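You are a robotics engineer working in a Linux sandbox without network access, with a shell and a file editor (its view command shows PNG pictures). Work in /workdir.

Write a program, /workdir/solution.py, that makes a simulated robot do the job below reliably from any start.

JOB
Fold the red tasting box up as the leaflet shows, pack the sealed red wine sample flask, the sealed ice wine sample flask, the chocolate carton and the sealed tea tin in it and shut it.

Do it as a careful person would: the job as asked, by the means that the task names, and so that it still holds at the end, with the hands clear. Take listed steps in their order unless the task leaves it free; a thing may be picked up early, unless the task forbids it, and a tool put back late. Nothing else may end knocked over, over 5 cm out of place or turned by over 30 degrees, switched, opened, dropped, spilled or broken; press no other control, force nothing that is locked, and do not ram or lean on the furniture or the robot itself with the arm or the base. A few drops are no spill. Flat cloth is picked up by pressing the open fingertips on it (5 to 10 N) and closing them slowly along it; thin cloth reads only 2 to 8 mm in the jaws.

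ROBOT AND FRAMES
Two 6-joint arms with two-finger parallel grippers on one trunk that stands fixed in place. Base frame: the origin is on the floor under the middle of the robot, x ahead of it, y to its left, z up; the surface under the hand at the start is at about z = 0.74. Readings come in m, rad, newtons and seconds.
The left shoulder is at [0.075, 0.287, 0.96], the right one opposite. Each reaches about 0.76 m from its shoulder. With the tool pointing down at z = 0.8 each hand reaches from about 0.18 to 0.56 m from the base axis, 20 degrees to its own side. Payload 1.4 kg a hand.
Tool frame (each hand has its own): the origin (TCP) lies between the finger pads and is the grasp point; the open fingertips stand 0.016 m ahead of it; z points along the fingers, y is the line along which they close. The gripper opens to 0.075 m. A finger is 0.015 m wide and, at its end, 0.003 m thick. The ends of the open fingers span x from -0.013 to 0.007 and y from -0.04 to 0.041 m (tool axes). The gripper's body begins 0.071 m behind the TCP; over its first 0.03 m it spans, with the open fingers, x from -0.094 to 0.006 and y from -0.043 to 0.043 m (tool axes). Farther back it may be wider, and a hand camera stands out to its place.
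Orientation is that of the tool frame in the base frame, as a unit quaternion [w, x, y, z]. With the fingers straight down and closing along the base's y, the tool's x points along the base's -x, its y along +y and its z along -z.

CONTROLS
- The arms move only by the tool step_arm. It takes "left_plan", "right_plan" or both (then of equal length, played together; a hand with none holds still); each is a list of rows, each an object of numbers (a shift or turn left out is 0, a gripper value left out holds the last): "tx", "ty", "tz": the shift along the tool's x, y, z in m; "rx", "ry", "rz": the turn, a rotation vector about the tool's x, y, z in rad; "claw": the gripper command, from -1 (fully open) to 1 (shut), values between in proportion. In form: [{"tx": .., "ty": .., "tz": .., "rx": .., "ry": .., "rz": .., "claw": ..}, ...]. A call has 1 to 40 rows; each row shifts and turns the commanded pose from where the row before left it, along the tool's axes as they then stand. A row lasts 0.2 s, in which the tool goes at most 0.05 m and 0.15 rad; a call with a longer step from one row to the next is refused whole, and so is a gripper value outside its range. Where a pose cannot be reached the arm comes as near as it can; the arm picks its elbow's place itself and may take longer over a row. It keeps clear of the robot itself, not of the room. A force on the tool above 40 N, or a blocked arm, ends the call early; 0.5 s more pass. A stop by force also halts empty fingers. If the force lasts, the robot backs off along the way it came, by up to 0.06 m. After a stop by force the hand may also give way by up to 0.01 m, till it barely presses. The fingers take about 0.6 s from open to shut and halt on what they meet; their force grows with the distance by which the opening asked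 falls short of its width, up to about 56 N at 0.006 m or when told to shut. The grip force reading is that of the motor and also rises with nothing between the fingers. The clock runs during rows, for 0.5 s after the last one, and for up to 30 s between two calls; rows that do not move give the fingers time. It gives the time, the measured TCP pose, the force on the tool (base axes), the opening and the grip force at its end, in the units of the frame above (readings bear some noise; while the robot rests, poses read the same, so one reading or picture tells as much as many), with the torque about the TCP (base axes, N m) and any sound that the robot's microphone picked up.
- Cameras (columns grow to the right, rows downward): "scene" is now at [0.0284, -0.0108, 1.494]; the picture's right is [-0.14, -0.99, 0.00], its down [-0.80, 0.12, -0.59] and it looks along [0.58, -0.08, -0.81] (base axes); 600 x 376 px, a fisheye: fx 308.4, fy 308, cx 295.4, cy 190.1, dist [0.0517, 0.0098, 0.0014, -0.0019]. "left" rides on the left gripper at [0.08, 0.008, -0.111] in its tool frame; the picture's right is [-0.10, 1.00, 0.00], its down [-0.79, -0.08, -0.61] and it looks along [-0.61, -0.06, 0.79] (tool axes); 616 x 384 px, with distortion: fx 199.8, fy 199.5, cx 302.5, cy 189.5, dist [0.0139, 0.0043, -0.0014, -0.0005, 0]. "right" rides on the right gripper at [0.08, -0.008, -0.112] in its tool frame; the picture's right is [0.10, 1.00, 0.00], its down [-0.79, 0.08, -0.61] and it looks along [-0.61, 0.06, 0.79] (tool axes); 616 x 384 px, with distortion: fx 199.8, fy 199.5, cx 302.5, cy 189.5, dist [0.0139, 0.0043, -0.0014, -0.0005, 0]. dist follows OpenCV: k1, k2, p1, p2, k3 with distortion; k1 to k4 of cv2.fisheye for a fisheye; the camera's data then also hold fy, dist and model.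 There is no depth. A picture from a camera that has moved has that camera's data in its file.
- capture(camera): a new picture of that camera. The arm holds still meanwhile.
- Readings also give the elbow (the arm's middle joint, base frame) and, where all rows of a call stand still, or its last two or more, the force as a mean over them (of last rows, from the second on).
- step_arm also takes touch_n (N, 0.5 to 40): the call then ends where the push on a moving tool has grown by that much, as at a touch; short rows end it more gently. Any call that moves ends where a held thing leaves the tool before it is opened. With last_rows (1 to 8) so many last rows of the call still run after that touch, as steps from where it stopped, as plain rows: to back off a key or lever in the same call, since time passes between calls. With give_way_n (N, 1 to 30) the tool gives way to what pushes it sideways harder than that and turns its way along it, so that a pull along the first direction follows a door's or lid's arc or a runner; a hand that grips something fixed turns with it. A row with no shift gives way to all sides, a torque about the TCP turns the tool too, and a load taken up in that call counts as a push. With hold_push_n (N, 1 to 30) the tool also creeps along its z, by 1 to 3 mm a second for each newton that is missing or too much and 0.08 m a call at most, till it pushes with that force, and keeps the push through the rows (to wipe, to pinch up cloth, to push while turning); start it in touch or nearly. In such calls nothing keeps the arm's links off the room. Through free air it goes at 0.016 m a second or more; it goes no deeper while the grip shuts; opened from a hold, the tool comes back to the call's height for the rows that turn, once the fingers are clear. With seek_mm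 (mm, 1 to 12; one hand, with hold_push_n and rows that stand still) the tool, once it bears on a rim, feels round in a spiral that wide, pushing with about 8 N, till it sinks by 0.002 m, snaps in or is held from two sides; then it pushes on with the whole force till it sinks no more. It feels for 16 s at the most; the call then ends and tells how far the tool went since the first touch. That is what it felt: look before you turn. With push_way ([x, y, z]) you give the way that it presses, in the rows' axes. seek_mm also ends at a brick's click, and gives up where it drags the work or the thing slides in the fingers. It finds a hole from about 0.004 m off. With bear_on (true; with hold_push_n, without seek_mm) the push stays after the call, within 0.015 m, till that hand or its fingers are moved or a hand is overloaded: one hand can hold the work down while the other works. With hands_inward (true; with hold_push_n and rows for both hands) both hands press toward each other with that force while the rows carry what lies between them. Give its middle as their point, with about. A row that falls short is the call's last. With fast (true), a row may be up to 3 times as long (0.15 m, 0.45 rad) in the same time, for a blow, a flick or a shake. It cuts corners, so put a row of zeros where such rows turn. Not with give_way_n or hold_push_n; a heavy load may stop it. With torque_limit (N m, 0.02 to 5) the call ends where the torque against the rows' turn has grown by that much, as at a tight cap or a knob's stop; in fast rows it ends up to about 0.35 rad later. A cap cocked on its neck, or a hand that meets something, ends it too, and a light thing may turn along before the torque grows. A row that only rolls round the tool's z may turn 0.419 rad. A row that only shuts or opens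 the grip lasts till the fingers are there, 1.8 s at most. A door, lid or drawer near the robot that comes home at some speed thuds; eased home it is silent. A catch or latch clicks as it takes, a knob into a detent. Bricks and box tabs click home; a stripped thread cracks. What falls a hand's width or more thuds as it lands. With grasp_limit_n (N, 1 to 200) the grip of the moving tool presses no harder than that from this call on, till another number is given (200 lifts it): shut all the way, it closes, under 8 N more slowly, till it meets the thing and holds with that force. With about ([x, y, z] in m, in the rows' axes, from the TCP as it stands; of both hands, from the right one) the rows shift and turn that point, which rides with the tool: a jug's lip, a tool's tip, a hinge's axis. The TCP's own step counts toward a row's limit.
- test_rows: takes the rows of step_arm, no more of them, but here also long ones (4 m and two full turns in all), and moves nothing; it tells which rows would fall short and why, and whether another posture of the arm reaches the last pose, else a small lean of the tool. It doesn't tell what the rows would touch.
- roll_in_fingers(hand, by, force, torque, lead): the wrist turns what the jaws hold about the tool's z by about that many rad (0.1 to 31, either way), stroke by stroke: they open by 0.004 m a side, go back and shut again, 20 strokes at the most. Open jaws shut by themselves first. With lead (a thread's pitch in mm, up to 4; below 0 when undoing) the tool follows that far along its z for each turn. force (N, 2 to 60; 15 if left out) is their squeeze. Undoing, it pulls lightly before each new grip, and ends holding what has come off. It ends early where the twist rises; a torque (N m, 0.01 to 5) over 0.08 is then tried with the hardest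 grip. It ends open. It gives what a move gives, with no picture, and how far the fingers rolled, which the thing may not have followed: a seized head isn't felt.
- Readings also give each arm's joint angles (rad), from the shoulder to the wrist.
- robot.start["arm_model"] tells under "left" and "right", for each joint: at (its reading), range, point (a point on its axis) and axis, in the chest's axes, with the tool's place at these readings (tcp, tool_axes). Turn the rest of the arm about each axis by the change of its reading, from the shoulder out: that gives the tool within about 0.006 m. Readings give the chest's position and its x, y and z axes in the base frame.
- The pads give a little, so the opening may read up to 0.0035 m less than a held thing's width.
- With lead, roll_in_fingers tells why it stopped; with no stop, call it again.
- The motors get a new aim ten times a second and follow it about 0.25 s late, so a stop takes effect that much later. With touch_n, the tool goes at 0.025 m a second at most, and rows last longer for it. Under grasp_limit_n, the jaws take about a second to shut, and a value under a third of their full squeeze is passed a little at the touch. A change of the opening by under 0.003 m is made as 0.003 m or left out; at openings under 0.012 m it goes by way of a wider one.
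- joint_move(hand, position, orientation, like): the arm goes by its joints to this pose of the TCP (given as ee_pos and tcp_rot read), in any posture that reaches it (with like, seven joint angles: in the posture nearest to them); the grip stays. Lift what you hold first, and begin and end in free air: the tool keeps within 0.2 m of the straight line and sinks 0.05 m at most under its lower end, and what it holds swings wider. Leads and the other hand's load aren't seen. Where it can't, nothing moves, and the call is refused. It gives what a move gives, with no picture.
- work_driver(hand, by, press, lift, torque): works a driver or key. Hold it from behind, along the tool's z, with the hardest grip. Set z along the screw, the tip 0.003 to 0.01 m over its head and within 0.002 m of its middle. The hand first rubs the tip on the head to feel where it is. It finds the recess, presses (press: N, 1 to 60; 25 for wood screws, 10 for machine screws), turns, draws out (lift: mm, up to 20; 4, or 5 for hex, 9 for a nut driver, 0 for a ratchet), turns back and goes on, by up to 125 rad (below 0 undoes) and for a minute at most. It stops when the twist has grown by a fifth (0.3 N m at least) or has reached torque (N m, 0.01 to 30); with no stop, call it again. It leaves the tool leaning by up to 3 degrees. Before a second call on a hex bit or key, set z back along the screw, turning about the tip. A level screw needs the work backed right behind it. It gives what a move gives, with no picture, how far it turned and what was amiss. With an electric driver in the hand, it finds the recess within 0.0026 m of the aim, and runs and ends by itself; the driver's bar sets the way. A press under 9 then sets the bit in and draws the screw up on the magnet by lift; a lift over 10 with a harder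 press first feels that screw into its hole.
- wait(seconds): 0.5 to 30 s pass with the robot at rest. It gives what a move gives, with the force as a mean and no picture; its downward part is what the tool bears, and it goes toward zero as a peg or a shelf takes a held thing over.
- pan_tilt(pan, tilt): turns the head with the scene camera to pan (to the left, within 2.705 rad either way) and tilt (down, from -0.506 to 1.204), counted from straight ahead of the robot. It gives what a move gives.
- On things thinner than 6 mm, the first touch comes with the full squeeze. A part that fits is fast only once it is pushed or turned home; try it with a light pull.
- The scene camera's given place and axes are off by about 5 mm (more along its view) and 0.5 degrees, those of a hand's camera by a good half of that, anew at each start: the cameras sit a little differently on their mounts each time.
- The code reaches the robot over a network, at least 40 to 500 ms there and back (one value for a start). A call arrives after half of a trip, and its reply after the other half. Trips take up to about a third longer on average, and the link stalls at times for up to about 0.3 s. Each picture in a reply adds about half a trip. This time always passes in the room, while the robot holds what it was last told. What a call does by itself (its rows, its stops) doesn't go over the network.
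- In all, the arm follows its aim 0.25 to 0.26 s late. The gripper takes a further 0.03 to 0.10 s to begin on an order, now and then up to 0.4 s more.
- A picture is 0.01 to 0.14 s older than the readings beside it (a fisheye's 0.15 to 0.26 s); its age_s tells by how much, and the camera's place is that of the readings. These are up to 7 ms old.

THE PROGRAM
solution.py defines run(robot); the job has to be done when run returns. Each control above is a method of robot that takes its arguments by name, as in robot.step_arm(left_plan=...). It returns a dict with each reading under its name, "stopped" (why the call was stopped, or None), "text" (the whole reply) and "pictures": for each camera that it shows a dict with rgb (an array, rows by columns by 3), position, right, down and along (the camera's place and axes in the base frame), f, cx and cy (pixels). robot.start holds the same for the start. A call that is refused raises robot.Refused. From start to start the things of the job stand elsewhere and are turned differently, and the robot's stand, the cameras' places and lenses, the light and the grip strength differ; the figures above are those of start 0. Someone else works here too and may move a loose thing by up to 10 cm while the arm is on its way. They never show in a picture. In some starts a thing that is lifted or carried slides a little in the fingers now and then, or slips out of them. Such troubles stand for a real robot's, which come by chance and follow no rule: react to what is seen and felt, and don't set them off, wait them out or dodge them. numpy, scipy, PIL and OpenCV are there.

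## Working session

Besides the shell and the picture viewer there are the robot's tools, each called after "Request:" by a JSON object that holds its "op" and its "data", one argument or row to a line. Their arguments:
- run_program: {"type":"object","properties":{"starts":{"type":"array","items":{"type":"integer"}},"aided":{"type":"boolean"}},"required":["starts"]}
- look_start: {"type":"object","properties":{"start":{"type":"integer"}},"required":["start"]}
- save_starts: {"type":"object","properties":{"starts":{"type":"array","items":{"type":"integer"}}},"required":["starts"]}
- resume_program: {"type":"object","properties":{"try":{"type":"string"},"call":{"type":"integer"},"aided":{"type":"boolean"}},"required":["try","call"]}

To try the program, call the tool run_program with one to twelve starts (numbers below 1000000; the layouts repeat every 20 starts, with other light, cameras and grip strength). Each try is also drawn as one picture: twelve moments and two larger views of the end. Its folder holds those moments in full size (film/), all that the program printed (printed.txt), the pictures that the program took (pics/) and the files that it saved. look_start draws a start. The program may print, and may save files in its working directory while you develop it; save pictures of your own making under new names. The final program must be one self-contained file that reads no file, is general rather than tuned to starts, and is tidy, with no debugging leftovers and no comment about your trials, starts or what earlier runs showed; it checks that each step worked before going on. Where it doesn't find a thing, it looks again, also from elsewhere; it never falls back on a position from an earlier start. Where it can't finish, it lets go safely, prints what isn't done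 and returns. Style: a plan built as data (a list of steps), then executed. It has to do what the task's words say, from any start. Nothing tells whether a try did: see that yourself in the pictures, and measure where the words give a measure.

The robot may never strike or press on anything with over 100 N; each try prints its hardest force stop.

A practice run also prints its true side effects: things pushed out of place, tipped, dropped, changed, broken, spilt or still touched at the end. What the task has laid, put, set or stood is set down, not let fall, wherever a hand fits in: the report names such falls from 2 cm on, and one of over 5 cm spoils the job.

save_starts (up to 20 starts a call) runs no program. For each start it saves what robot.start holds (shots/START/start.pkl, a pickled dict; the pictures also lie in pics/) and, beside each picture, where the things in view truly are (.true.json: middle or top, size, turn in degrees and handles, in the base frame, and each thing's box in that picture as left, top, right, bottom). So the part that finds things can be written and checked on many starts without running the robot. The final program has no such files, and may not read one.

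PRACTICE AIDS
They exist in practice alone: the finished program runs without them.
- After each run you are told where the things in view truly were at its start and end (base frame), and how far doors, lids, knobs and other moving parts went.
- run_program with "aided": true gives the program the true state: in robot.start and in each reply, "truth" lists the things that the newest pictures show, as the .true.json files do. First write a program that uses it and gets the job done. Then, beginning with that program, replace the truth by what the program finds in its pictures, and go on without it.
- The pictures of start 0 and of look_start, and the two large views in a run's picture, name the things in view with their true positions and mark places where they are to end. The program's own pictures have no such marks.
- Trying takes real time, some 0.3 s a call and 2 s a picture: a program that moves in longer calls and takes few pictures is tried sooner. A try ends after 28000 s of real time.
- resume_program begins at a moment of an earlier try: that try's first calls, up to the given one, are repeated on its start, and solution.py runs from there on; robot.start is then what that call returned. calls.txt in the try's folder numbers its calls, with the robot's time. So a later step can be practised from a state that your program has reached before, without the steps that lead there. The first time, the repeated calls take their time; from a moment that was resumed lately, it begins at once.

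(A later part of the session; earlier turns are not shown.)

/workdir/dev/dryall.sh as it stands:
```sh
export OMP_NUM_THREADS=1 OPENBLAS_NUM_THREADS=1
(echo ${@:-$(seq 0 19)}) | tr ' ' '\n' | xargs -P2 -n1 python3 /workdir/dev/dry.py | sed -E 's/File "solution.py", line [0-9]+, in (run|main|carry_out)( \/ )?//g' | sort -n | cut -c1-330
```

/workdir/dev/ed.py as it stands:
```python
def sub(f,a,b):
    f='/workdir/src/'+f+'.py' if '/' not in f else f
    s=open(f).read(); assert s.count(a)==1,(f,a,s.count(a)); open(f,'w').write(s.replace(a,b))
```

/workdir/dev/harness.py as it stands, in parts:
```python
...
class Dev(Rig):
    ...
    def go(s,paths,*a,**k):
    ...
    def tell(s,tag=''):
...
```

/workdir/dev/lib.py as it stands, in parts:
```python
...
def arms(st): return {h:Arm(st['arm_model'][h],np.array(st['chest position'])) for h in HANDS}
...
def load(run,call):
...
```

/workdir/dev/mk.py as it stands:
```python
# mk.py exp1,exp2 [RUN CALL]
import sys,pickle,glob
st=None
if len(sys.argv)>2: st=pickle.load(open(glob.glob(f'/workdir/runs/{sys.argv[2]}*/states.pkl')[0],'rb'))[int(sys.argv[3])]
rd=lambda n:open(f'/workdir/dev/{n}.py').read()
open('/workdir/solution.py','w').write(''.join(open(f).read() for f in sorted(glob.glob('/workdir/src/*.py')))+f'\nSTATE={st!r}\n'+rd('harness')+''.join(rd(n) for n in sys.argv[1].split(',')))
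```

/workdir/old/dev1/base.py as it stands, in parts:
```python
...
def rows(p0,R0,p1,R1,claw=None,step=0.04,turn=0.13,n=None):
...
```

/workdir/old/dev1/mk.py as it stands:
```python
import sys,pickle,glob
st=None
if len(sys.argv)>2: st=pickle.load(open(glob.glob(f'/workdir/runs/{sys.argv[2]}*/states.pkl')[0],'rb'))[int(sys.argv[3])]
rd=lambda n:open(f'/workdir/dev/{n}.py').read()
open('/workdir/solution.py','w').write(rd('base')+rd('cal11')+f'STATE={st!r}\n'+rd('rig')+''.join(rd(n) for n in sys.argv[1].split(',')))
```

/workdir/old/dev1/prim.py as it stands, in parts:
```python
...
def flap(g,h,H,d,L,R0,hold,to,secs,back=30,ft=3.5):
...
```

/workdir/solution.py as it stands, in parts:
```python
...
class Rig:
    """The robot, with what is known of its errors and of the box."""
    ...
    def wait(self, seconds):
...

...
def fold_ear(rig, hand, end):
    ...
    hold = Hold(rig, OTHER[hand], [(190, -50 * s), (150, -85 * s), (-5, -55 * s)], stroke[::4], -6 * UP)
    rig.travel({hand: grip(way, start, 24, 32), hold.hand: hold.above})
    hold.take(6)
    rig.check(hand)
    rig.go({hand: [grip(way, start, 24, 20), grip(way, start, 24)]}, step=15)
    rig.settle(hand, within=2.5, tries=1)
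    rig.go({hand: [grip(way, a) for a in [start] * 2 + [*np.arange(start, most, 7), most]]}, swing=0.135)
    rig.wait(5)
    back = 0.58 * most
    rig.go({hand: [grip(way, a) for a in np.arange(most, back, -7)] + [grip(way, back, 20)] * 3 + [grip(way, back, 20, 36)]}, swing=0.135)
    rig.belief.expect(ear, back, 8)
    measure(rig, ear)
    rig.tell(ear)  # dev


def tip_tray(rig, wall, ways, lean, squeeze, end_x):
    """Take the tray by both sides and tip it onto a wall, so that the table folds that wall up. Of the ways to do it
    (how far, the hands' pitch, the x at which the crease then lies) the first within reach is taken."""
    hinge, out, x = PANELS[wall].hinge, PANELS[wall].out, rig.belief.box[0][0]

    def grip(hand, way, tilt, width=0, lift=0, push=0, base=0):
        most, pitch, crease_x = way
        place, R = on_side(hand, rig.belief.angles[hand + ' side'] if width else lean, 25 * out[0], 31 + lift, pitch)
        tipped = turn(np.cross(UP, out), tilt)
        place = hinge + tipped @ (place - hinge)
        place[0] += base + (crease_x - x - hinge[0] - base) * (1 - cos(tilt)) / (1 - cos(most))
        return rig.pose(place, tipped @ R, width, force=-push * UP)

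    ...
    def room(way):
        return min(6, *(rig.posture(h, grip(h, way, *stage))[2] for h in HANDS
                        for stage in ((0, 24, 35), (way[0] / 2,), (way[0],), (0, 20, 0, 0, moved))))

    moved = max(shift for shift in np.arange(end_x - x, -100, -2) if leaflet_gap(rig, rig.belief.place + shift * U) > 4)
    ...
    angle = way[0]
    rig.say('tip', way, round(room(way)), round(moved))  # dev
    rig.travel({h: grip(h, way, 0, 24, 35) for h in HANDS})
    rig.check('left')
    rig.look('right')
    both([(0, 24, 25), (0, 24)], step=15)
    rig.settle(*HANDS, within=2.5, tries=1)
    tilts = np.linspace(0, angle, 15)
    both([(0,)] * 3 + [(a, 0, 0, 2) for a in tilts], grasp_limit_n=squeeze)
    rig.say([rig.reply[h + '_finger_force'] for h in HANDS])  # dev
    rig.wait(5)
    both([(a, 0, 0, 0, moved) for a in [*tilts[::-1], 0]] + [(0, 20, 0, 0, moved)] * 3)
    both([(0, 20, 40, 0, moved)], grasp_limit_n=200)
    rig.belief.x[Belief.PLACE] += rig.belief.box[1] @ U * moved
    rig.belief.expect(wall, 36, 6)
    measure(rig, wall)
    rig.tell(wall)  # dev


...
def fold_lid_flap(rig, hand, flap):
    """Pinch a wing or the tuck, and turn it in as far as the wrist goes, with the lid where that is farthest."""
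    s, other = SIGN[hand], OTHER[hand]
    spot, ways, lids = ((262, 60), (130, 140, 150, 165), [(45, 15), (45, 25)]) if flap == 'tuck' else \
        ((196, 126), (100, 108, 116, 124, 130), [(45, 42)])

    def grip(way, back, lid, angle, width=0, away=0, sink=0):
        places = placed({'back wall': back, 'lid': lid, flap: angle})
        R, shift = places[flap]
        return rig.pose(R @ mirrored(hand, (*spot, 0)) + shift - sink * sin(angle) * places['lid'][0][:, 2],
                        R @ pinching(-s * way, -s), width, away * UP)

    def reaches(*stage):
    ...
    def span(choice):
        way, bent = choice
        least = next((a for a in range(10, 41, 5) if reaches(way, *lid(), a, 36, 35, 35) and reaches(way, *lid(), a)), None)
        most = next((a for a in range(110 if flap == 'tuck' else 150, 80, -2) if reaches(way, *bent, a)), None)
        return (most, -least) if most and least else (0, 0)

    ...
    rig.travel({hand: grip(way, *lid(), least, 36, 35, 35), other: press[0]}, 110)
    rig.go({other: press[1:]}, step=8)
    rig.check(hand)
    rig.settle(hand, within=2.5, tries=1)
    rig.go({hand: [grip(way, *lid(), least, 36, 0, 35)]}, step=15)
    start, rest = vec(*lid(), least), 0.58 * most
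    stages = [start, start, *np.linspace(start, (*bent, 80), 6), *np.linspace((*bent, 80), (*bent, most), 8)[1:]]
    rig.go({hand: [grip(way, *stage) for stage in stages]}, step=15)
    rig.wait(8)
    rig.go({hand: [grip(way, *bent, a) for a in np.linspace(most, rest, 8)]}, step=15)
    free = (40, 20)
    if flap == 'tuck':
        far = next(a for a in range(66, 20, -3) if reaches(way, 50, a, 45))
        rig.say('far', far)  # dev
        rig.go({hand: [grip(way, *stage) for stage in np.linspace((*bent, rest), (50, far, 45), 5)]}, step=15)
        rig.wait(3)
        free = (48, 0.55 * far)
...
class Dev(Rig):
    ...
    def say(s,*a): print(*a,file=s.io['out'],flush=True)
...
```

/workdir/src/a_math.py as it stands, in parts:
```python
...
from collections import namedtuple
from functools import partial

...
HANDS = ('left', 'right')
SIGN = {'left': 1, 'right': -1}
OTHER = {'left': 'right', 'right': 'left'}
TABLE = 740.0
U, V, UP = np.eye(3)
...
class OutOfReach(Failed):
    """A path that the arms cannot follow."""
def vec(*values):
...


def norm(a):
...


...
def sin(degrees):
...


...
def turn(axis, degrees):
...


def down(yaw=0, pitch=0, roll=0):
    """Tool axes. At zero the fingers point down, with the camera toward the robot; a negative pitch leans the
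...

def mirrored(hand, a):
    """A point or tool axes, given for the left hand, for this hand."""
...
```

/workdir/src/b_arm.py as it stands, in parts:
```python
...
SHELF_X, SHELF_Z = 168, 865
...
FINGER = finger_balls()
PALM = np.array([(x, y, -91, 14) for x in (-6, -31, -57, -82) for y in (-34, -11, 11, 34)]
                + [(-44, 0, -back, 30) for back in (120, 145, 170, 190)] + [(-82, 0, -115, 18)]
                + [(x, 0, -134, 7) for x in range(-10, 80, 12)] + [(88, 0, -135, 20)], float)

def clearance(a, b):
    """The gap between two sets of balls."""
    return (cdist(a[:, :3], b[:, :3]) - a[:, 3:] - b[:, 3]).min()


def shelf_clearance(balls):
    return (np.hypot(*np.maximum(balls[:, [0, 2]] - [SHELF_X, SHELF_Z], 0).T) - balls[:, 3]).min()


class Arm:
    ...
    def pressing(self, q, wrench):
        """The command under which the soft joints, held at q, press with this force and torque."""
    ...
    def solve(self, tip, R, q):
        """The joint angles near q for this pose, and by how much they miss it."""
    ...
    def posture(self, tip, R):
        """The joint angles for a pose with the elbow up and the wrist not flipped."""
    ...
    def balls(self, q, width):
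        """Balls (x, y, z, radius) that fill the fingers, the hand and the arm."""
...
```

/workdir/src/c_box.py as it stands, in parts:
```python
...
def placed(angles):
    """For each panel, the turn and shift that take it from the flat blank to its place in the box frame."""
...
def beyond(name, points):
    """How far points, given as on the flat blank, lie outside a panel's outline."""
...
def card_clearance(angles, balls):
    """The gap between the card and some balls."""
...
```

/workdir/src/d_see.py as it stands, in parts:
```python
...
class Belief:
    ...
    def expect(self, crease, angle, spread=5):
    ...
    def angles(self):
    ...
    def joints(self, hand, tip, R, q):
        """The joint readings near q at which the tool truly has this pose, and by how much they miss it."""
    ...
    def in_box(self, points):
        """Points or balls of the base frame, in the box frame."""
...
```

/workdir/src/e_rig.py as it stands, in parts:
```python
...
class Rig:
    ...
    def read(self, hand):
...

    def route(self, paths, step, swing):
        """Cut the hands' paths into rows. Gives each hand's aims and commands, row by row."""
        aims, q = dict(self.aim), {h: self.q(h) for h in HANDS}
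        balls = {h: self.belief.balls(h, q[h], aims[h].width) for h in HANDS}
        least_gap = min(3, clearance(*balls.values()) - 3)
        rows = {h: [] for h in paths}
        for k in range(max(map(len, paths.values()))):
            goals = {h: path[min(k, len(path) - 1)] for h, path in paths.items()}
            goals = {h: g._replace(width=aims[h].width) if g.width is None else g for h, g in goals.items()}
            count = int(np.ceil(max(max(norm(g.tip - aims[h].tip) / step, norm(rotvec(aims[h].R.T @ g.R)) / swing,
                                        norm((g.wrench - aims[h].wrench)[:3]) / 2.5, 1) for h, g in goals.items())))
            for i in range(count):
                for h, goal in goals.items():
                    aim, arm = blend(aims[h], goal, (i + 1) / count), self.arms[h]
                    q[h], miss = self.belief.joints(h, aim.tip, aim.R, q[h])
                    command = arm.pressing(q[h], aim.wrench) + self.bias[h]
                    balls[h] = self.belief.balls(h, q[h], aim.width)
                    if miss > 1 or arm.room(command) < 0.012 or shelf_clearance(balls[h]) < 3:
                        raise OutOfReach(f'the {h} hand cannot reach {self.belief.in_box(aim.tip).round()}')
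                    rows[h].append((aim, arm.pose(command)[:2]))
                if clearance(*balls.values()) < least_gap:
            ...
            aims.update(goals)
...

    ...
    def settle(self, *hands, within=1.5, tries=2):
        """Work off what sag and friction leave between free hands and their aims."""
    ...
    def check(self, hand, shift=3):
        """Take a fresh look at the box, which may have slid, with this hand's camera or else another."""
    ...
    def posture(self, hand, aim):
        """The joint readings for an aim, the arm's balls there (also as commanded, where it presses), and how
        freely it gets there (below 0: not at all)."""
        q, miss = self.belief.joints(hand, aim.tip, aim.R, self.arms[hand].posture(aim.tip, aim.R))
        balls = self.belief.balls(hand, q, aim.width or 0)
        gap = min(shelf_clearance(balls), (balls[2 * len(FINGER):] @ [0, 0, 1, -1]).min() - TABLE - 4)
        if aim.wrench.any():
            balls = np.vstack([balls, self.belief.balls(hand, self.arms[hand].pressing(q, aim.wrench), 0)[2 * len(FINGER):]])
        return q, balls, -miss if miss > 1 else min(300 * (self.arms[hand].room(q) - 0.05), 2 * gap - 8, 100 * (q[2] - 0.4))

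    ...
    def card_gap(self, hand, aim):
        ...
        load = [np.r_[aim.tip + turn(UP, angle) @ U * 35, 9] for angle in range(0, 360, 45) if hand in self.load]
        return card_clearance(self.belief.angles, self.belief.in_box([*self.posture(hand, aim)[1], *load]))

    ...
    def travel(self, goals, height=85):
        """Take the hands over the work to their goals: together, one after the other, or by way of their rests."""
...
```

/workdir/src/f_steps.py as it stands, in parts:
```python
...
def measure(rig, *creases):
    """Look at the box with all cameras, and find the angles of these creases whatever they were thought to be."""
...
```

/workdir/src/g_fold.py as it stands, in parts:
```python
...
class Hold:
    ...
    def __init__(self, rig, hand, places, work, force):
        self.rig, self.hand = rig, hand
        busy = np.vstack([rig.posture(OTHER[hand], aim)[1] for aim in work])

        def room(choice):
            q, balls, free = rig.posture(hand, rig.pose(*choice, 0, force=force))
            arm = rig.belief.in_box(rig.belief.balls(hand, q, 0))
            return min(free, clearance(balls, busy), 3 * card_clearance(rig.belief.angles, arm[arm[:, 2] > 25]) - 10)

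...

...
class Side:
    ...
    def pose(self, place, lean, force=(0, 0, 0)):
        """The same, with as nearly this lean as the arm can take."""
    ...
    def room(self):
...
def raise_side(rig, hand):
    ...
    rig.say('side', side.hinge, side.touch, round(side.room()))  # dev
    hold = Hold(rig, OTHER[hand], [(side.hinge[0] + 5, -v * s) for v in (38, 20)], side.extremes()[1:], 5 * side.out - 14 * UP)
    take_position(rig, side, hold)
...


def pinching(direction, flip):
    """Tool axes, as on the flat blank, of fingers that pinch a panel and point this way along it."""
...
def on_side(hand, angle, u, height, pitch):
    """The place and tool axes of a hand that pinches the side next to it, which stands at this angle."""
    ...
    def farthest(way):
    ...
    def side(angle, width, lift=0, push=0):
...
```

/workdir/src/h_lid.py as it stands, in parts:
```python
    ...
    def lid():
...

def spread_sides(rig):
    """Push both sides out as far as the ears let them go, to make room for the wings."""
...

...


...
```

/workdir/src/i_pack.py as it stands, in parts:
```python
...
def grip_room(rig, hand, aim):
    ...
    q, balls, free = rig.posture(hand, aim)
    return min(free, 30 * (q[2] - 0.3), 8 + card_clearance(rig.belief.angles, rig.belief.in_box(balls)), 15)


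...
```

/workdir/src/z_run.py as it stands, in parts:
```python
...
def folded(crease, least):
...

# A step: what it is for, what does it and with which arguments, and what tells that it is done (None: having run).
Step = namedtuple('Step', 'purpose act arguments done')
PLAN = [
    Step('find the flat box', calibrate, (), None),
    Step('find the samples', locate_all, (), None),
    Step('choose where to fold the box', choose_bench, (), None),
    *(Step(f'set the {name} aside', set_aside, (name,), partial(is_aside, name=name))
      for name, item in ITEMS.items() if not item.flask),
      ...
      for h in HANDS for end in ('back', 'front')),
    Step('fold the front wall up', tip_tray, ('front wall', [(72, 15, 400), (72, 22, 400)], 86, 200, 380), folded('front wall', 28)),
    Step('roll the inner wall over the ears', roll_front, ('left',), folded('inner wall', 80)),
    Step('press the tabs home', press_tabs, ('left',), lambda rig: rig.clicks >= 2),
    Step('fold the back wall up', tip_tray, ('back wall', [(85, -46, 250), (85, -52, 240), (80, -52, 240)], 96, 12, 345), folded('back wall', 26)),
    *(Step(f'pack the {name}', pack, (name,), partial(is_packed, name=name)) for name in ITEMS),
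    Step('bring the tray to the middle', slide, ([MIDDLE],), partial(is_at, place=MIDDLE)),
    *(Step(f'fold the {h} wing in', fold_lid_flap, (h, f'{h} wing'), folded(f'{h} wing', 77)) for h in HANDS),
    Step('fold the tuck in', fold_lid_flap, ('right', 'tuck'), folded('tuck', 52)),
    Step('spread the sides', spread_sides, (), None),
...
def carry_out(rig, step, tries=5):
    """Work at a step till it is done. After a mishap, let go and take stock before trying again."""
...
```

```bash
cd /workdir; grep -hE "both|\[back" runs/041_start{5,15,8}/out.txt | grep BW | sed -E 's/(LBE|LFE|RBE|RFE|IW|FW)=[0-9]+ ?//g' | cut -c1-170; cat > dev/t7.py <<'EOF'
exec(open('/workdir/dev/lib.py').read())
def cb(g,h):
    q=g.arms[h].solve(*g.command[h],g.q(h))[0]; return q,g.arms[h].balls(q,0)
NF=2*len(FINGER)
for c in (97,104):
    g=load('041_start0',c); q,B=cb(g,'right'); d=np.hypot(*np.maximum(B[:,[0,2]]-[SHELF_X,SHELF_Z],0).T)-B[:,3]; k=d.argmin(); print(q,d.min(),k-NF,B[k], 'cam',B[NF+len(PALM)-1])
g=load('041_start14',217); (ql,L),(qr,R)=cb(g,'left'),cb(g,'right'); D=cdist(L[:,:3],R[:,:3])-L[:,3:]-R[:,3]; i,j=np.unravel_index(D.argmin(),D.shape); print(ql,qr,D.min(),i-NF,j-NF,len(PALM),L[i],R[j])
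EOF
python3 dev/t7.py
```

```text
#216 both l -105,102,43 e 5,0,0 F 3,1,2 w2 r -106,-104,45 e 3,-1,2 F 0,-1,0 w3 | BW=83 LS=92 RS=92 B243,6,805,-1,83
#218 both l -7,108,31 e 0,2,-1 F 0,-1,-1 w20 r -8,-106,30 e -1,0,-2 F 0,1,-1 w20 | BW=35 LS=92 RS=92 WT=92 B350,8,741,0,0
#219 both l -9,108,68 e -1,1,-4 F 1,1,-2 w20 r -9,-104,69 e -1,0,-3 F 1,-1,-1 w20 | BW=35 LS=92 RS=92 WT=92 B350,8,741,0,0
#223 [back wall] t=444 est BW=35 LS=89 RS=91 WT=90 B348,10,1 | true BW=35 LS=92 RS=92 WT=92 B350,8,741,0,0
#224 both l -110,104,52 e -1,2,9 F -1,3,5 w3 r -108,-104,52 e 1,-1,9 F 1,-2,5 w2 | BW=80 LS=92 RS=92 B244,0,805,1,80
#226 both l -9,106,28 e -2,0,-4 F -1,0,0 w20 r -10,-104,29 e -3,1,-3 F 0,0,-1 w20 | BW=32 LS=92 RS=92 WT=95 B351,4,741,1,0
#227 both l -9,105,70 e -2,-1,-2 F -1,0,-2 w20 r -10,-104,70 e -3,0,-2 F 0,0,-2 w20 | BW=32 LS=92 RS=92 WT=95 B351,4,741,1,0
#231 [back wall] t=463 est BW=31 LS=90 RS=91 WT=90 B352,4,1 | true BW=32 LS=92 RS=92 WT=95 B351,4,741,1,0
#197 both l -111,104,48 e 0,1,5 F -1,4,4 w3 r -107,-103,43 e 4,0,0 F 0,-2,3 w2 | BW=84 LS=92 RS=92 B243,8,805,0,84
#199 both l -11,107,29 e -2,1,-3 F 1,0,0 w20 r -8,-104,29 e 1,2,-2 F 1,1,-3 w20 | BW=35 LS=92 RS=92 WT=93 B350,8,741,-1,0
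#200 both l -11,109,66 e -2,2,-5 F -1,0,-2 w20 r -11,-104,69 e -1,0,-2 F 1,-1,-2 w20 | BW=35 LS=92 RS=92 WT=93 B350,8,741,-1,0
#204 [back wall] t=385 est BW=34 LS=90 RS=92 WT=90 B348,8,-1 | true BW=35 LS=92 RS=92 WT=93 B350,8,741,-1,0
[ 0.62  0.47  2.56 -0.32  1.73  1.04] -7.045601870371684 29 [180.95 -84.82 803.71  20.  ] cam [180.95 -84.82 803.71  20.  ]
[ 0.62  0.49  2.57 -0.3   1.74  1.03] -13.654932939522155 29 [174.35 -90.65 800.51  20.  ] cam [174.35 -90.65 800.51  20.  ]
[0.73 0.36 2.25 0.04 2.03 0.56] [0.75 0.39 2.2  0.07 2.03 0.6 ] 2.3796457275251157 31 31 30 [351.51  40.91 994.7   33.  ] [352.34 -27.46 995.74  33.  ]
```

```bash
cd /workdir
grep -n "posture(" src/*.py | grep -v "\[2\]" | cut -c1-170; python3 - <<'EOF'
exec(open('dev/ed.py').read())
sub('b_arm','''def clearance(a, b):
    """The gap between two sets of balls."""
    return (cdist(a[:, :3], b[:, :3]) - a[:, 3:] - b[:, 3]).min()


def shelf_clearance(balls):
    return (np.hypot(*np.maximum(balls[:, [0, 2]] - [SHELF_X, SHELF_Z], 0).T) - balls[:, 3]).min()
''','''def clearance(one, other):
    """The gap between two arms, each given by its balls as they truly lie and as they are commanded."""
    return min((cdist(a[:, :3], b[:, :3]) - a[:, 3:] - b[:, 3]).min() for a, b in zip(one, other))


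def shelf_clearance(balls):
    return (np.linalg.norm(np.maximum(balls[..., ::2] - [SHELF_X, SHELF_Z], 0), axis=-1) - balls[..., 3]).min()
''')
sub('e_rig','''    def route(self, paths, step, swing):
        """Cut the hands' paths into rows. Gives each hand's aims and commands, row by row."""
        aims, q = dict(self.aim), {h: self.q(h) for h in HANDS}
        balls = {h: self.belief.balls(h, q[h], aims[h].width) for h in HANDS}
        least_gap = min(3, clearance(*balls.values()) - 3)
''','''    def stance(self, hand, q, aim):
        """The joints' command for an aim that they reach at q, and the arm's balls, both true and as commanded."""
        arm, width = self.arms[hand], aim.width or 0
        command = arm.pressing(q, aim.wrench) + self.bias[hand]
        return command, np.array([self.belief.balls(hand, q, width), arm.balls(command, width)])

    def route(self, paths, step, swing):
        """Cut the hands' paths into rows. Gives each hand's aims and commands, row by row."""
        aims, q = dict(self.aim), {h: self.q(h) for h in HANDS}
        balls = {h: self.stance(h, q[h], aims[h])[1] for h in HANDS}
        least_gap = min(5, clearance(*balls.values()) - 3)
''')
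sub('e_rig','''                    command = arm.pressing(q[h], aim.wrench) + self.bias[h]
                    balls[h] = self.belief.balls(h, q[h], aim.width)
                    if miss > 1 or arm.room(command) < 0.012 or shelf_clearance(balls[h]) < 3:
''','''                    command, balls[h] = self.stance(h, q[h], aim)
                    if miss > 1 or arm.room(command) < 0.012 or shelf_clearance(balls[h]) < 1:
''')
sub('e_rig','''        """The joint readings for an aim, the arm's balls there (also as commanded, where it presses), and how
        freely it gets there (below 0: not at all)."""
        q, miss = self.belief.joints(hand, aim.tip, aim.R, self.arms[hand].posture(aim.tip, aim.R))
        balls = self.belief.balls(hand, q, aim.width or 0)
        gap = min(shelf_clearance(balls), (balls[2 * len(FINGER):] @ [0, 0, 1, -1]).min() - TABLE - 4)
        if aim.wrench.any():
            balls = np.vstack([balls, self.belief.balls(hand, self.arms[hand].pressing(q, aim.wrench), 0)[2 * len(FINGER):]])
''','''        """The joint readings for an aim, the arm's balls there, and how freely it gets there (below 0: not at all)."""
        q, miss = self.belief.joints(hand, aim.tip, aim.R, self.arms[hand].posture(aim.tip, aim.R))
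        balls = self.stance(hand, q, aim)[1]
        gap = min(shelf_clearance(balls), (balls[0, 2 * len(FINGER):] @ [0, 0, 1, -1]).min() - TABLE - 4)
''')
sub('e_rig','[*self.posture(hand, aim)[1], *load]','[*self.posture(hand, aim)[1][0], *load]')
sub('i_pack','rig.belief.in_box(balls)), 15)','rig.belief.in_box(balls[0])), 15)')
sub('g_fold','busy = np.vstack(','busy = np.hstack(')
sub('g_fold','''            q, balls, free = rig.posture(hand, rig.pose(*choice, 0, force=force))
            arm = rig.belief.in_box(rig.belief.balls(hand, q, 0))
''','''            _, balls, free = rig.posture(hand, rig.pose(*choice, 0, force=force))
            arm = rig.belief.in_box(balls[0])
''')
sub('g_fold','5 * side.out - 14 * UP)','8 * side.out - 14 * UP)')
EOF
cat > dev/t8.py <<'EOF'
exec(open('/workdir/dev/lib.py').read())
for run,call in (('041_start5',211),('041_start15',218),('041_start8',192),('041_start14',210)):
    g=load(run,call); o=[]
    for x in (345,355):
      g.belief.x[60]=x
      for pitch in (-46,-52):
        o.append(f'{x},{pitch}:'+'/'.join('%.0f'%clearance(*[g.posture(h,g.pose(*on_side(h,lean,25,31,pitch),0))[1] for h in HANDS]) for lean in (96,94,92))+' r%.0f'%min(g.posture(h,g.pose(*on_side(h,94,25,31,pitch),0))[2] for h in HANDS))
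    print(run,*o)
for run,call in (('041_start5',328),('041_start15',331),('041_start8',309)):
    g=load(run,call); hand='right'; s=-1
    for spot in ((262,60),(262,40)):
      o=[]
      for way in (130,140,150):
        def grip(back,lid,angle):
            R,shift=placed({'back wall':back,'lid':lid,'tuck':angle})['tuck']
            return g.pose(R@mirrored(hand,(*spot,0))+shift,R@pinching(-s*way,-s),0)
        def gap(back,lid,a):
            B=g.belief.in_box(g.posture(hand,grip(back,lid,a))[1][0]); R,sh=placed({'back wall':back,'lid':lid,'right wing':87})['right wing']; f=(B[:,:3]-sh)@R
            return (np.hypot(np.maximum(beyond('right wing',f),0),f[:,2])-B[:,3]).min()
        most=next((a for a in range(130,60,-2) if g.posture(hand,grip(45,15,a))[2]>0),0); least=next((a for a in range(0,60,5) if g.posture(hand,grip(38,19,a))[2]>0),0)
        o.append(f'{way}: {least}-{most} gap '+'/'.join('%.0f'%gap(45,15,a) for a in (90,100,110)))
      print(run,spot,*o,sep=' | ')
EOF
python3 dev/t8.py
```

```text
src/b_arm.py:79:    def posture(self, tip, R):
src/e_rig.py:157:    def posture(self, hand, aim):
src/e_rig.py:160:        q, miss = self.belief.joints(hand, aim.tip, aim.R, self.arms[hand].posture(aim.tip, aim.R))
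src/e_rig.py:177:        return card_clearance(self.belief.angles, self.belief.in_box([*self.posture(hand, aim)[1], *load]))
src/e_rig.py:183:            a, b = (self.posture(hand, aim)[0] for aim in ends)
src/g_fold.py:9:        busy = np.vstack([rig.posture(OTHER[hand], aim)[1] for aim in work])
src/g_fold.py:12:            q, balls, free = rig.posture(hand, rig.pose(*choice, 0, force=force))
src/i_pack.py:8:    q, balls, free = rig.posture(hand, aim)
041_start5 345,-46:11/27/42 r32 345,-52:17/31/46 r26 355,-46:14/29/45 r49 355,-52:19/34/49 r35
041_start15 345,-46:7/23/39 r37 345,-52:12/27/42 r32 355,-46:10/26/42 r57 355,-52:15/30/45 r35
041_start8 345,-46:19/34/50 r39 345,-52:23/38/53 r34 355,-46:21/37/53 r59 355,-52:26/41/56 r35
041_start14 345,-46:2/18/34 r38 345,-52:7/22/38 r33 355,-46:5/21/38 r58 355,-52:10/26/41 r35
041_start5 | (262, 60) | 130: 25-112 gap 8/5/0 | 140: 30-112 gap 17/13/9 | 150: 35-114 gap 23/21/18
041_start5 | (262, 40) | 130: 25-112 gap 20/17/11 | 140: 30-114 gap 30/28/22 | 150: 35-116 gap 39/38/35
041_start15 | (262, 60) | 130: 20-110 gap 8/5/0 | 140: 25-110 gap 17/13/9 | 150: 30-112 gap 23/21/18
041_start15 | (262, 40) | 130: 20-110 gap 20/17/11 | 140: 30-112 gap 30/28/22 | 150: 35-114 gap 39/38/35
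041_start8 | (262, 60) | 130: 20-108 gap 8/5/0 | 140: 25-110 gap 17/13/9 | 150: 30-110 gap 23/21/18
041_start8 | (262, 40) | 130: 20-110 gap 20/17/11 | 140: 25-110 gap 30/28/22 | 150: 30-112 gap 39/38/35
```

```bash
cd /workdir; python3 - <<'EOF'
exec(open('dev/ed.py').read())
sub('g_fold','''def tip_tray(rig, wall, ways, lean, squeeze, end_x):
    """Take the tray by both sides and tip it onto a wall, so that the table folds that wall up. Of the ways to do it
    (how far, the hands' pitch, the x at which the crease then lies) the first within reach is taken."""''','''def tip_tray(rig, wall, ways, squeeze, end_x):
    """Take the tray by both sides and tip it onto a wall, so that the table folds that wall up. Of the ways to do it
    (how far, the hands' pitch and lean, the x at which the crease then lies) the first within reach is taken."""''')
sub('g_fold','most, pitch, crease_x = way','most, pitch, lean, crease_x = way')
sub('g_fold','''        return min(6, *(rig.posture(h, grip(h, way, *stage))[2] for h in HANDS
                        for stage in ((0, 24, 35), (way[0] / 2,), (way[0],), (0, 20, 0, 0, moved))))
''','''        stages = [(0, 24, 35), (0,), (way[0] / 2,), (way[0], 0, 0, 3), (0, 0, 0, 0, moved), (0, 20, 0, 0, moved)]
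        postures = [[rig.posture(h, grip(h, way, *stage)) for h in HANDS] for stage in stages]
        return min(min(6, left[2], right[2], clearance(left[1], right[1]) - 7) for left, right in postures)
''')
sub('g_fold','''[(a, 0, 0, 2) for a in tilts], grasp_limit_n=squeeze)
    rig.say([rig.reply[h + '_finger_force'] for h in HANDS])  # dev
''','''[(a, 0, 0, -0.5) for a in tilts] + [(angle, 0, 0, 3)], grasp_limit_n=squeeze)
''')
sub('z_run',"[(72, 15, 400), (72, 22, 400)], 86, 200, 380)","[(72, 15, 86, 400), (72, 22, 86, 400)], 200, 380)")
sub('z_run',"[(85, -46, 250), (85, -52, 240), (80, -52, 240)], 96, 12, 345)","TIPS_BACK, 12, 345)")
sub('z_run',"# A step: what","TIPS_BACK = [(most, -52, lean, 240) for most in (85, 80) for lean in (96, 94)]\n# A step: what")
sub('h_lid',"((262, 60), (130, 140, 150, 165), [(45, 15), (45, 25)])","((262, 45), (130, 140, 150), [(45, 15), (45, 25)])")
sub('h_lid',"(100, 108, 116, 124, 130), [(45, 42)])","(108, 116, 124, 132, 140), [(45, 42), (50, 47)])")
sub('h_lid',"110 if flap == 'tuck' else 150","110 if flap == 'tuck' else 152")
sub('h_lid',"0.58 * most","0.62 * most")
sub('h_lid',"rig.wait(8)","rig.wait(8 if flap == 'tuck' else 20)")
EOF
cat >> src/z_run.py <<'EOF'
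def run(robot):
    rig = Rig(robot)
    for index, step in enumerate(PLAN):
        try:
            carry_out(rig, step)
        except Failed as error:
            print(f'Could not {step.purpose}: {error}.')
            print('Not done:', '; '.join(later.purpose for later in PLAN[index:]))
            for withdraw in (let_go, park):
                with suppress(Failed, robot.Refused):
                    withdraw(rig)
            return
    print('The box is folded, packed and shut.')


EOF
sed -i 's/^from functools import partial/from contextlib import suppress\nfrom functools import partial/' src/a_math.py
cat > dev/final.py <<'EOF'
# builds the final solution.py (no harness, no dev lines)
import glob
s=''.join(l for f in sorted(glob.glob('/workdir/src/*.py')) for l in open(f) if not l.rstrip().endswith('# dev'))
open('/workdir/solution.py','w').write(s.rstrip()+'\n')
EOF
python3 dev/mk.py e9; sh dev/dryall.sh 0 14;  grep -hE "^hold|^tip|^tuck|^(left|right) wing" /tmp/dry/0/out.txt | cut -c1-100; python3 dev/mk.py e9 041_start5 303
```

```text
0 course [298. -33.  14.] [322. -46.   7.] [345. -60.   0.] cost 2.2 gaps [15. 32. 57. 66. 79.] 12 sim s 568
14 course [430. 129. -25.] [432.  50. -12.] [375.   0.   0.] cost 0.0 gaps [ -1.   6.  53.  80. 117.] 138 sim s 556
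hold [ 5. 38.  2.] [-0.    0.82 -0.57] [ 0.   -0.57 -0.82] 37
hold [  5. -38.   2.] [-0.53 -0.63 -0.57] [ 0.37  0.44 -0.82] 35
hold [150. -85.   2.] [-0.97 -0.23 -0.11] [ 0.    0.42 -0.91] 51
hold [190. -50.   2.] [-0.53 -0.63 -0.57] [ 0.37  0.44 -0.82] 57
hold [190. -50.   2.] [-0.53 -0.63 -0.57] [ 0.37  0.44 -0.82] 57
hold [150.  85.   2.] [-0.64  0.69 -0.32] [ 0.   -0.42 -0.91] 51
hold [190.  50.   2.] [-0.53  0.63 -0.57] [ 0.37 -0.44 -0.82] 57
hold [190.  50.   2.] [-0.53  0.63 -0.57] [ 0.37 -0.44 -0.82] 57
tip (72, 15, 86, 400) 6 7
tip (85, -52, 96, 240) 6 -7
left wing 116 (45, 42) 142 30
right wing 140 (45, 42) 152 25
tuck 130 (45, 15) 110 20
```

```bash
cd /workdir; python3 - <<'EOF'
exec(open('dev/ed.py').read())
s=open('src/h_lid.py').read()
new='''# ---------------------------------------------------------------- the lid

# How a flap of the lid is folded: where the left hand would pinch it, which ways the fingers may point along it, at
# which angles the back wall and the lid may be meanwhile, how far it is bent and for how many seconds.
Flap = namedtuple('Flap', 'spot ways lids angle seconds')
WING = Flap((196, 126, 0), (108, 116, 124, 132, 140), [(45, 42), (50, 47)], 152, 20)
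TUCK = Flap((262, 45, 0), (130, 140, 150), [(45, 15), (45, 25)], 110, 8)


def lid_angles(rig):
    return rig.belief.angles['back wall'], rig.belief.angles['lid']


def fold_lid_flap(rig, hand, name, flap):
    """Pinch a wing or the tuck, and turn it in as far as the wrist goes, with the lid where that is farthest."""
    s, other, start = SIGN[hand], OTHER[hand], rig.belief.angles[name]

    def grip(way, back, lid, angle, width=0, away=0, sink=0):
        places = placed({'back wall': back, 'lid': lid, name: angle})
        R, shift = places[name]
        return rig.pose(R @ mirrored(hand, flap.spot) + shift - sink * sin(angle - start) * places['lid'][0][:, 2],
                        R @ pinching(-s * way, -s), width, away * UP)

    def reaches(*stage):
        return rig.posture(hand, grip(*stage))[2] > 0

    def span(choice):
        way, bent = choice
        least = next((a for a in start + np.arange(0, 41, 5)
                      if reaches(way, *lid_angles(rig), a, 36, 35, 35) and reaches(way, *lid_angles(rig), a)), None)
        most = next((a for a in range(flap.angle, 80, -2) if reaches(way, *bent, a)), 0)
        return (0, 0) if least is None else (most, -least)

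    way, bent = max(((way, bent) for way in flap.ways for bent in flap.lids), key=span)
    most, least = span((way, bent)) * vec(1, -1)
    if not most:
        raise OutOfReach(f'the {hand} hand cannot reach the {name}')
    rig.say(name, way, bent, most, round(least))  # dev
    press = [rig.pose((-25, -96 * s, z), mirrored(other, down(0, 0, -60)), 0, force=-force * UP)
             for z, force in ((64, 0), (51, 0), (51, 8))]
    rig.travel({hand: grip(way, *lid_angles(rig), least, 36, 35, 35), other: press[0]}, 110)
    rig.go({other: press[1:]}, step=8)
    rig.check(hand)
    rig.settle(hand, within=2.5, tries=1)
    rig.go({hand: [grip(way, *lid_angles(rig), least, 36, 0, 35)]}, step=15)
    first, upright, sprung = vec(*lid_angles(rig), least), vec(*bent, max(80, least + 15)), 0.62 * most
    stages = [first, first, *np.linspace(first, upright, 6), *np.linspace(upright, (*bent, most), 8)[1:]]
    rig.go({hand: [grip(way, *stage) for stage in stages]}, step=15)
    rig.wait(flap.seconds)
    rig.go({hand: [grip(way, *bent, a) for a in np.linspace(most, sprung, 8)]}, step=15)
    free = (40, 20)
    if flap is TUCK:
        far = next((a for a in range(66, 20, -3) if reaches(way, 50, a, 45)), 20)
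        rig.go({hand: [grip(way, *stage) for stage in np.linspace((*bent, sprung), (50, far, 45), 5)]}, step=15)
        rig.wait(3)
        free = (48, 0.55 * far)
    rig.go({hand: [grip(way, *free, sprung, *opening) for opening in [(0,)] + [(24,)] * 3 + [(24, 45)]]}, step=15)
    for crease, angle in zip(('back wall', 'lid', name), (39, 20, 0.6 * most)):
        rig.belief.expect(crease, angle, 6)
    measure(rig, name)
    rig.tell(name)  # dev


'''
open('src/h_lid.py','w').write(new+s[s.index('def spread_sides'):])
sub('z_run',"(h, f'{h} wing'), folded(f'{h} wing', 77)","(h, f'{h} wing', WING), folded(f'{h} wing', 85.5)")
sub('z_run',"('right', 'tuck')","('right', 'tuck', TUCK)")
EOF
python3 dev/mk.py e9; sh dev/dryall.sh 0 14;  grep -hE "^tuck|^(left|right) wing" /tmp/dry/0/out.txt | cut -c1-100; python3 dev/mk.py e9 041_start5 303
```

```text
0 course [298. -33.  14.] [322. -46.   7.] [345. -60.   0.] cost 2.2 gaps [15. 32. 57. 66. 79.] 12 sim s 611
14 course [430. 129. -25.] [432.  50. -12.] [375.   0.   0.] cost 0.0 gaps [ -1.   6.  53.  80. 117.] 138 sim s 599
left wing 116 (45, 42) 142.0 30
left wing 140 (45, 42) 152.0 85
right wing 140 (45, 42) 152.0 30
tuck 130 (45, 15) 110.0 25
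```

Request:
{"op": "resume_program", "data": {
  "try": "041_start5",
  "call": 303,
  "aided": true
}}

```text
start 5: the program ran to its end; ended at 838 s after 98 calls; force stops 0; side effects: none; picture: runs/042_start5/film.png
truly, at the start (base frame, m): red tasting box middle [0.437, 0.126, 0.741], turned -83.0 degrees; sealed red wine sample flask middle [0.378, 0.318, 0.75], turned -91.0 degrees; red tasting box inside top [0.438, 0.126, 0.742], turned -83.0 degrees; sealed ice wine sample flask middle [0.594, 0.33, 0.75], turned -123.0 degrees; chocolate carton middle [0.279, -0.176, 0.75], turned -161.0 degrees; sealed tea tin middle [0.574, -0.07, 0.751], turned -41.0 degrees; red tasting box left front ear middle [0.33, 0.245, 0.741], turned to -0.0 degrees (shut 90.0, open 0.0); red tasting box right front ear middle [0.362, -0.016, 0.741], turned to -0.0 degrees (shut 90.0, open 0.0); red tasting box left side middle [0.421, 0.257, 0.741], turned to 0.0 degrees (shut 90.0, open 0.0); red tasting box wall top middle [0.319, 0.111, 0.741], turned to -0.0 degrees (shut 90.0, open 0.0); red tasting box front wall middle [0.347, 0.115, 0.741], turned to -0.0 degrees (shut 90.0, open 0.0); red tasting box inner wall middle [0.291, 0.108, 0.741], turned to -0.0 degrees (shut 90.0, open 0.0); red tasting box right side middle [0.453, -0.005, 0.741], turned to 0.0 degrees (shut 90.0, open 0.0); red tasting box left back ear middle [0.51, 0.268, 0.741], turned to 0.0 degrees (shut 90.0, open 0.0); red tasting box back wall middle [0.527, 0.137, 0.741], turned to -0.0 degrees (shut 90.0, open 0.0); red tasting box right back ear middle [0.542, 0.006, 0.741], turned to 0.0 degrees (shut 90.0, open 0.0)
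truly, at the end (base frame, m): red tasting box middle [0.359, -0.013, 0.741], turned -97.0 degrees; sealed red wine sample flask middle [0.369, 0.054, 0.752], turned -98.0 degrees; red tasting box inside top [0.361, -0.013, 0.742], turned -97.0 degrees; sealed ice wine sample flask middle [0.356, 0.004, 0.752], turned -96.0 degrees; chocolate carton middle [0.331, -0.059, 0.752], turned -8.0 degrees; sealed tea tin middle [0.381, -0.063, 0.753], turned -49.0 degrees; red tasting box right lid wing middle [0.416, -0.123, 0.841], turned to 89.4 degrees (shut 90.0, open 0.0); red tasting box right side middle [0.346, -0.118, 0.767], turned to 89.4 degrees (shut 90.0, open 0.0); red tasting box left side middle [0.373, 0.093, 0.767], turned to 89.4 degrees (shut 90.0, open 0.0); red tasting box left lid wing middle [0.441, 0.08, 0.841], turned to 89.8 degrees (shut 90.0, open 0.0); red tasting box left front ear middle [0.307, 0.072, 0.767], turned to 89.6 degrees (shut 90.0, open 0.0); red tasting box right back ear middle [0.413, -0.098, 0.767], turned to 87.1 degrees (shut 90.0, open 0.0); red tasting box left back ear middle [0.432, 0.057, 0.767], turned to 87.1 degrees (shut 90.0, open 0.0); red tasting box lid flap middle [0.42, -0.02, 0.912], turned to 50.2 degrees (shut 90.0, open 0.0)
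truly, parts that move: red tasting box left front ear turns from 90 (shut) to 0 (open) degrees: -0 at the start, -2.9 to 146.3 on the way, 89.6 at the end; red tasting box right front ear turns from 90 (shut) to 0 (open) degrees: -0 at the start, -6.1 to 146.4 on the way, 89.6 at the end; red tasting box left side turns from 90 (shut) to 0 (open) degrees: 0 at the start, 0 to 138.9 on the way, 89.4 at the end; red tasting box wall top turns from 90 (shut) to 0 (open) degrees: -0 at the start, -0 to 99.5 on the way, 92.3 at the end; red tasting box front wall turns from 90 (shut) to 0 (open) degrees: -0 at the start, -0 to 89.8 on the way, 89.5 at the end; red tasting box inner wall turns from 90 (shut) to 0 (open) degrees: -0 at the start, -0 to 102.2 on the way, 86.9 at the end; red tasting box right side turns from 90 (shut) to 0 (open) degrees: 0 at the start, 0 to 140.6 on the way, 89.4 at the end; red tasting box left back ear turns from 90 (shut) to 0 (open) degrees: 0 at the start, -2.8 to 146 on the way, 87.1 at the end
```

```bash
cd /workdir; cat > dev/lid.sh <<'EOF'
# lid.sh RUN pattern n
grep -E "${2:-\[|wing|tuck|shut_lid|advance|MISHAP|FAILED|!!}" /workdir/runs/$1*/out.txt | sed -E 's/(LBE|LFE|RBE|RFE|IW|WT|FW|LS|RS)=[0-9]+ ?//g; s/,741,/,/' | head -${3:-40} | cut -c1-170
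EOF
sh dev/lid.sh 042 "" 30
```

```text
== #303 fold the left wing in 
left wing 116 (45, 42) 144.0 30
#315 [left wing] t=621 est BW=39 L=18 LW=85 B343,3,0 | true BW=39 LW=86 B345,0,-1,0
== #315 fold the left wing in 1
left wing 132 (45, 42) 152.0 85
#328 [left wing] t=669 est BW=39 L=19 LW=89 B343,3,0 | true LW=90 B345,0,-1,0
== #328 fold the right wing in 
right wing 132 (50, 47) 152.0 25
#341 [right wing] t=719 est BW=39 L=23 LW=89 RW=89 B344,2,0 | true LW=90 RW=90 B346,0,-1,0
== #341 fold the tuck in 
tuck 130 (45, 15) 110.0 25
#356 [tuck] t=763 est BW=39 L=28 LW=89 RW=89 T=62 B343,3,0 | true LW=90 RW=90 B346,1,0,0
#362 shut_lid l 140,18,117 e 0,-2,5 F 0,-1,2 w75 | BW=40 L=27 LW=90 RW=90 T=62 B346,0,0,0
#364 advance l -44,19,106 e 4,-1,-2 F 2,-1,1 w75 | BW=90 L=52 LW=90 RW=90 T=62 B346,0,0,0
#366 [advance] t=786 est BW=91 L=51 LW=89 RW=88 T=63 B342,2,0 | true BW=90 L=52 LW=90 RW=90 T=62 B346,0,0,0
#367 shut_lid l -44,20,100 e 3,0,-2 F 1,-1,1 w75 | BW=90 L=53 LW=90 RW=90 T=62 B346,0,0,0
#369 advance l -35,22,93 e -8,2,-5 F 0,-1,1 w30 | BW=86 L=71 LW=90 RW=90 T=83 B350,-4,-1,0
#371 [advance] t=792 est BW=89 L=69 LW=89 RW=88 T=85 B347,-2,0 | true BW=86 L=71 LW=90 RW=90 T=83 B350,-4,-1,0
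#372 advance l -34,17,82 e 3,-3,11 F -2,0,5 w30 | BW=86 L=73 LW=90 RW=89 T=87 B359,-13,-7,0
#374 [advance] t=794 est BW=89 L=71 LW=89 RW=88 T=104 B356,-10,-7 | true BW=86 L=73 LW=90 RW=89 T=87 B359,-13,-7,0
#375 advance l -67,20,61 e -2,0,5 F 0,-1,5 w75 | BW=90 L=87 LW=90 RW=89 T=34 B359,-13,-7,0
#377 look left FAILED
#377 [advance] t=798 est BW=91 L=88 LW=89 RW=88 T=90 B355,-10,-6 | true BW=90 L=87 LW=90 RW=89 T=34 B359,-13,-7,0
#379 shut_lid l -69,20,92 e -3,0,-4 F -1,1,-1 w75 | L=75 LW=90 RW=89 T=50 B359,-13,-7,0
#381 MISHAP the box does not look as it should
#386 MISHAP the box does not look as it should
#391 MISHAP the box does not look as it should
#396 MISHAP the box does not look as it should
#401 MISHAP the box does not look as it should
```

```bash
cd /workdir; cat dev/pics.py; python3 dev/pics.py 042 2 0.55 365,366,370,371 raw
```

```text
# pics.py RUN cols scale sel  (sel: python slice or list of call numbers)
exec(open('/workdir/dev/lib.py').read())
d=sorted(glob.glob(f'/workdir/runs/{sys.argv[1]}*/'))[-1]; L=pickle.load(open(d+'log.pkl','rb')); sel=sys.argv[4]
L=eval(f'L[{sel}]') if ':' in sel else [l for l in L if l['call'] in eval(f'[{sel}]')]
b=Belief(arms(start(11))); ims=[]
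for l in L:
    b.x=l.get('x1',l['x']); sh=Shot(*l['shot']); t=f"#{l['call']} {sh.camera} {total(l['counts']) if l.get('counts') else ''}"
    if len(sys.argv)>5: b.x=b.x.copy(); b.x[61]+=5000
    ims.append(draw(b,sh,float(sys.argv[3]),t))
sheet(ims,int(sys.argv[2]))
```

```bash
cd /workdir; python3 dev/pics.py 042 2 0.9 365,366,370,371 raw
```

```text
(no output)
```

View /workdir/view/a.jpg

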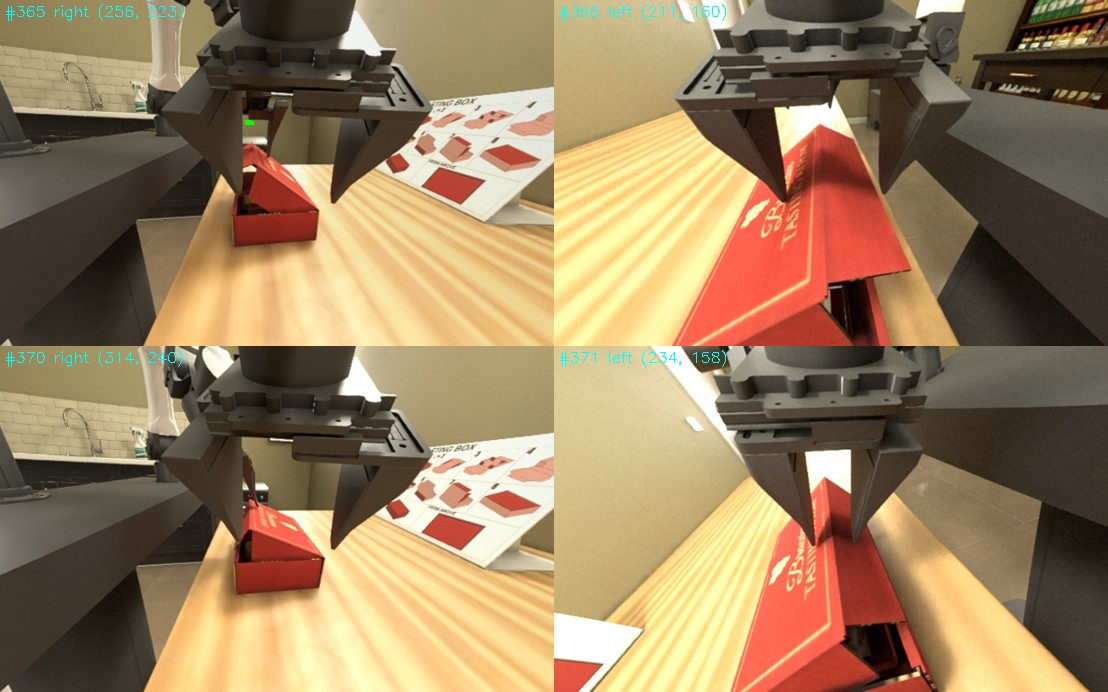

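```bash
cd /workdir
cat > dev/t9.py <<'EOF'
exec(open('/workdir/dev/lib.py').read())
g=load('042',366); hand='left'; v=10; R0=down(-90,-20); ahead=np.sign(R0[0,1])*V
work=[g.pose((-11,v,108),turn(V,3)@R0,75,ahead*37.5),g.pose((-41,v,84),turn(V,-5)@R0,75,-ahead*37.5,(4.5,0,0)),g.pose((-52,v,58),turn(V,-5)@R0,75,-ahead*37.5,(4,0,0))]
busy=np.hstack([g.posture(hand,a)[1] for a in work]); print([round(g.posture(hand,a)[2]) for a in work])
A={**g.belief.angles,'back wall':90,'lid':56}; NF=2*len(FINGER); res=[]
for yaw in (-60,-75,-90,-105,-120):
  for pitch in (-15,-25,-35):
    for lean in (0,10,20):
      R=turn(V,lean)@mirrored('right',down(yaw,pitch))
      for u in range(68,120,2):
        q,B,free=g.posture('right',g.pose((u,v+20,0),R,0,force=(0,0,-8))); b=g.belief.in_box(B[0])
        if card_clearance(A,b[:NF])>0: break
      k=min(range(NF),key=lambda k:card_clearance(A,b[k:k+1]))
      res.append((round(min(free,clearance(B,busy),2*card_clearance(A,b[NF:]))),yaw,pitch,lean,'u',u,'free',round(free),'arm',round(clearance(B,busy)),'palm',round(card_clearance(A,b[NF:])),'touch',*b[k,1:3].round()))
for r in sorted(res)[::-1][:12]: print(*r)
EOF
python3 dev/t9.py
```

```text
[102, 102, 102]
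6 -105 -35 20 u 68 free 26 arm 6 palm 15 touch 33.0 7.0
4 -90 -35 20 u 74 free 57 arm 4 palm 6 touch 3.0 51.0
-2 -105 -35 10 u 76 free 49 arm -2 palm 11 touch 12.0 58.0
-2 -120 -35 10 u 74 free 26 arm -2 palm 16 touch 28.0 57.0
-3 -90 -35 10 u 82 free 62 arm -3 palm 7 touch 3.0 51.0
-6 -75 -35 20 u 80 free 74 arm 1 palm -3 touch 7.0 53.0
-9 -105 -35 0 u 86 free 64 arm -9 palm 7 touch 12.0 58.0
-9 -120 -35 0 u 84 free 62 arm -9 palm 14 touch 28.0 56.0
-16 -90 -25 20 u 72 free 21 arm -16 palm 19 touch 12.0 55.0
-20 -105 -25 20 u 82 free -20 arm -9 palm 20 touch 25.0 6.0
-21 -75 -35 10 u 88 free 76 arm -21 palm -7 touch 7.0 52.0
-22 -75 -25 20 u 76 free 38 arm -22 palm 16 touch 16.0 56.0
```

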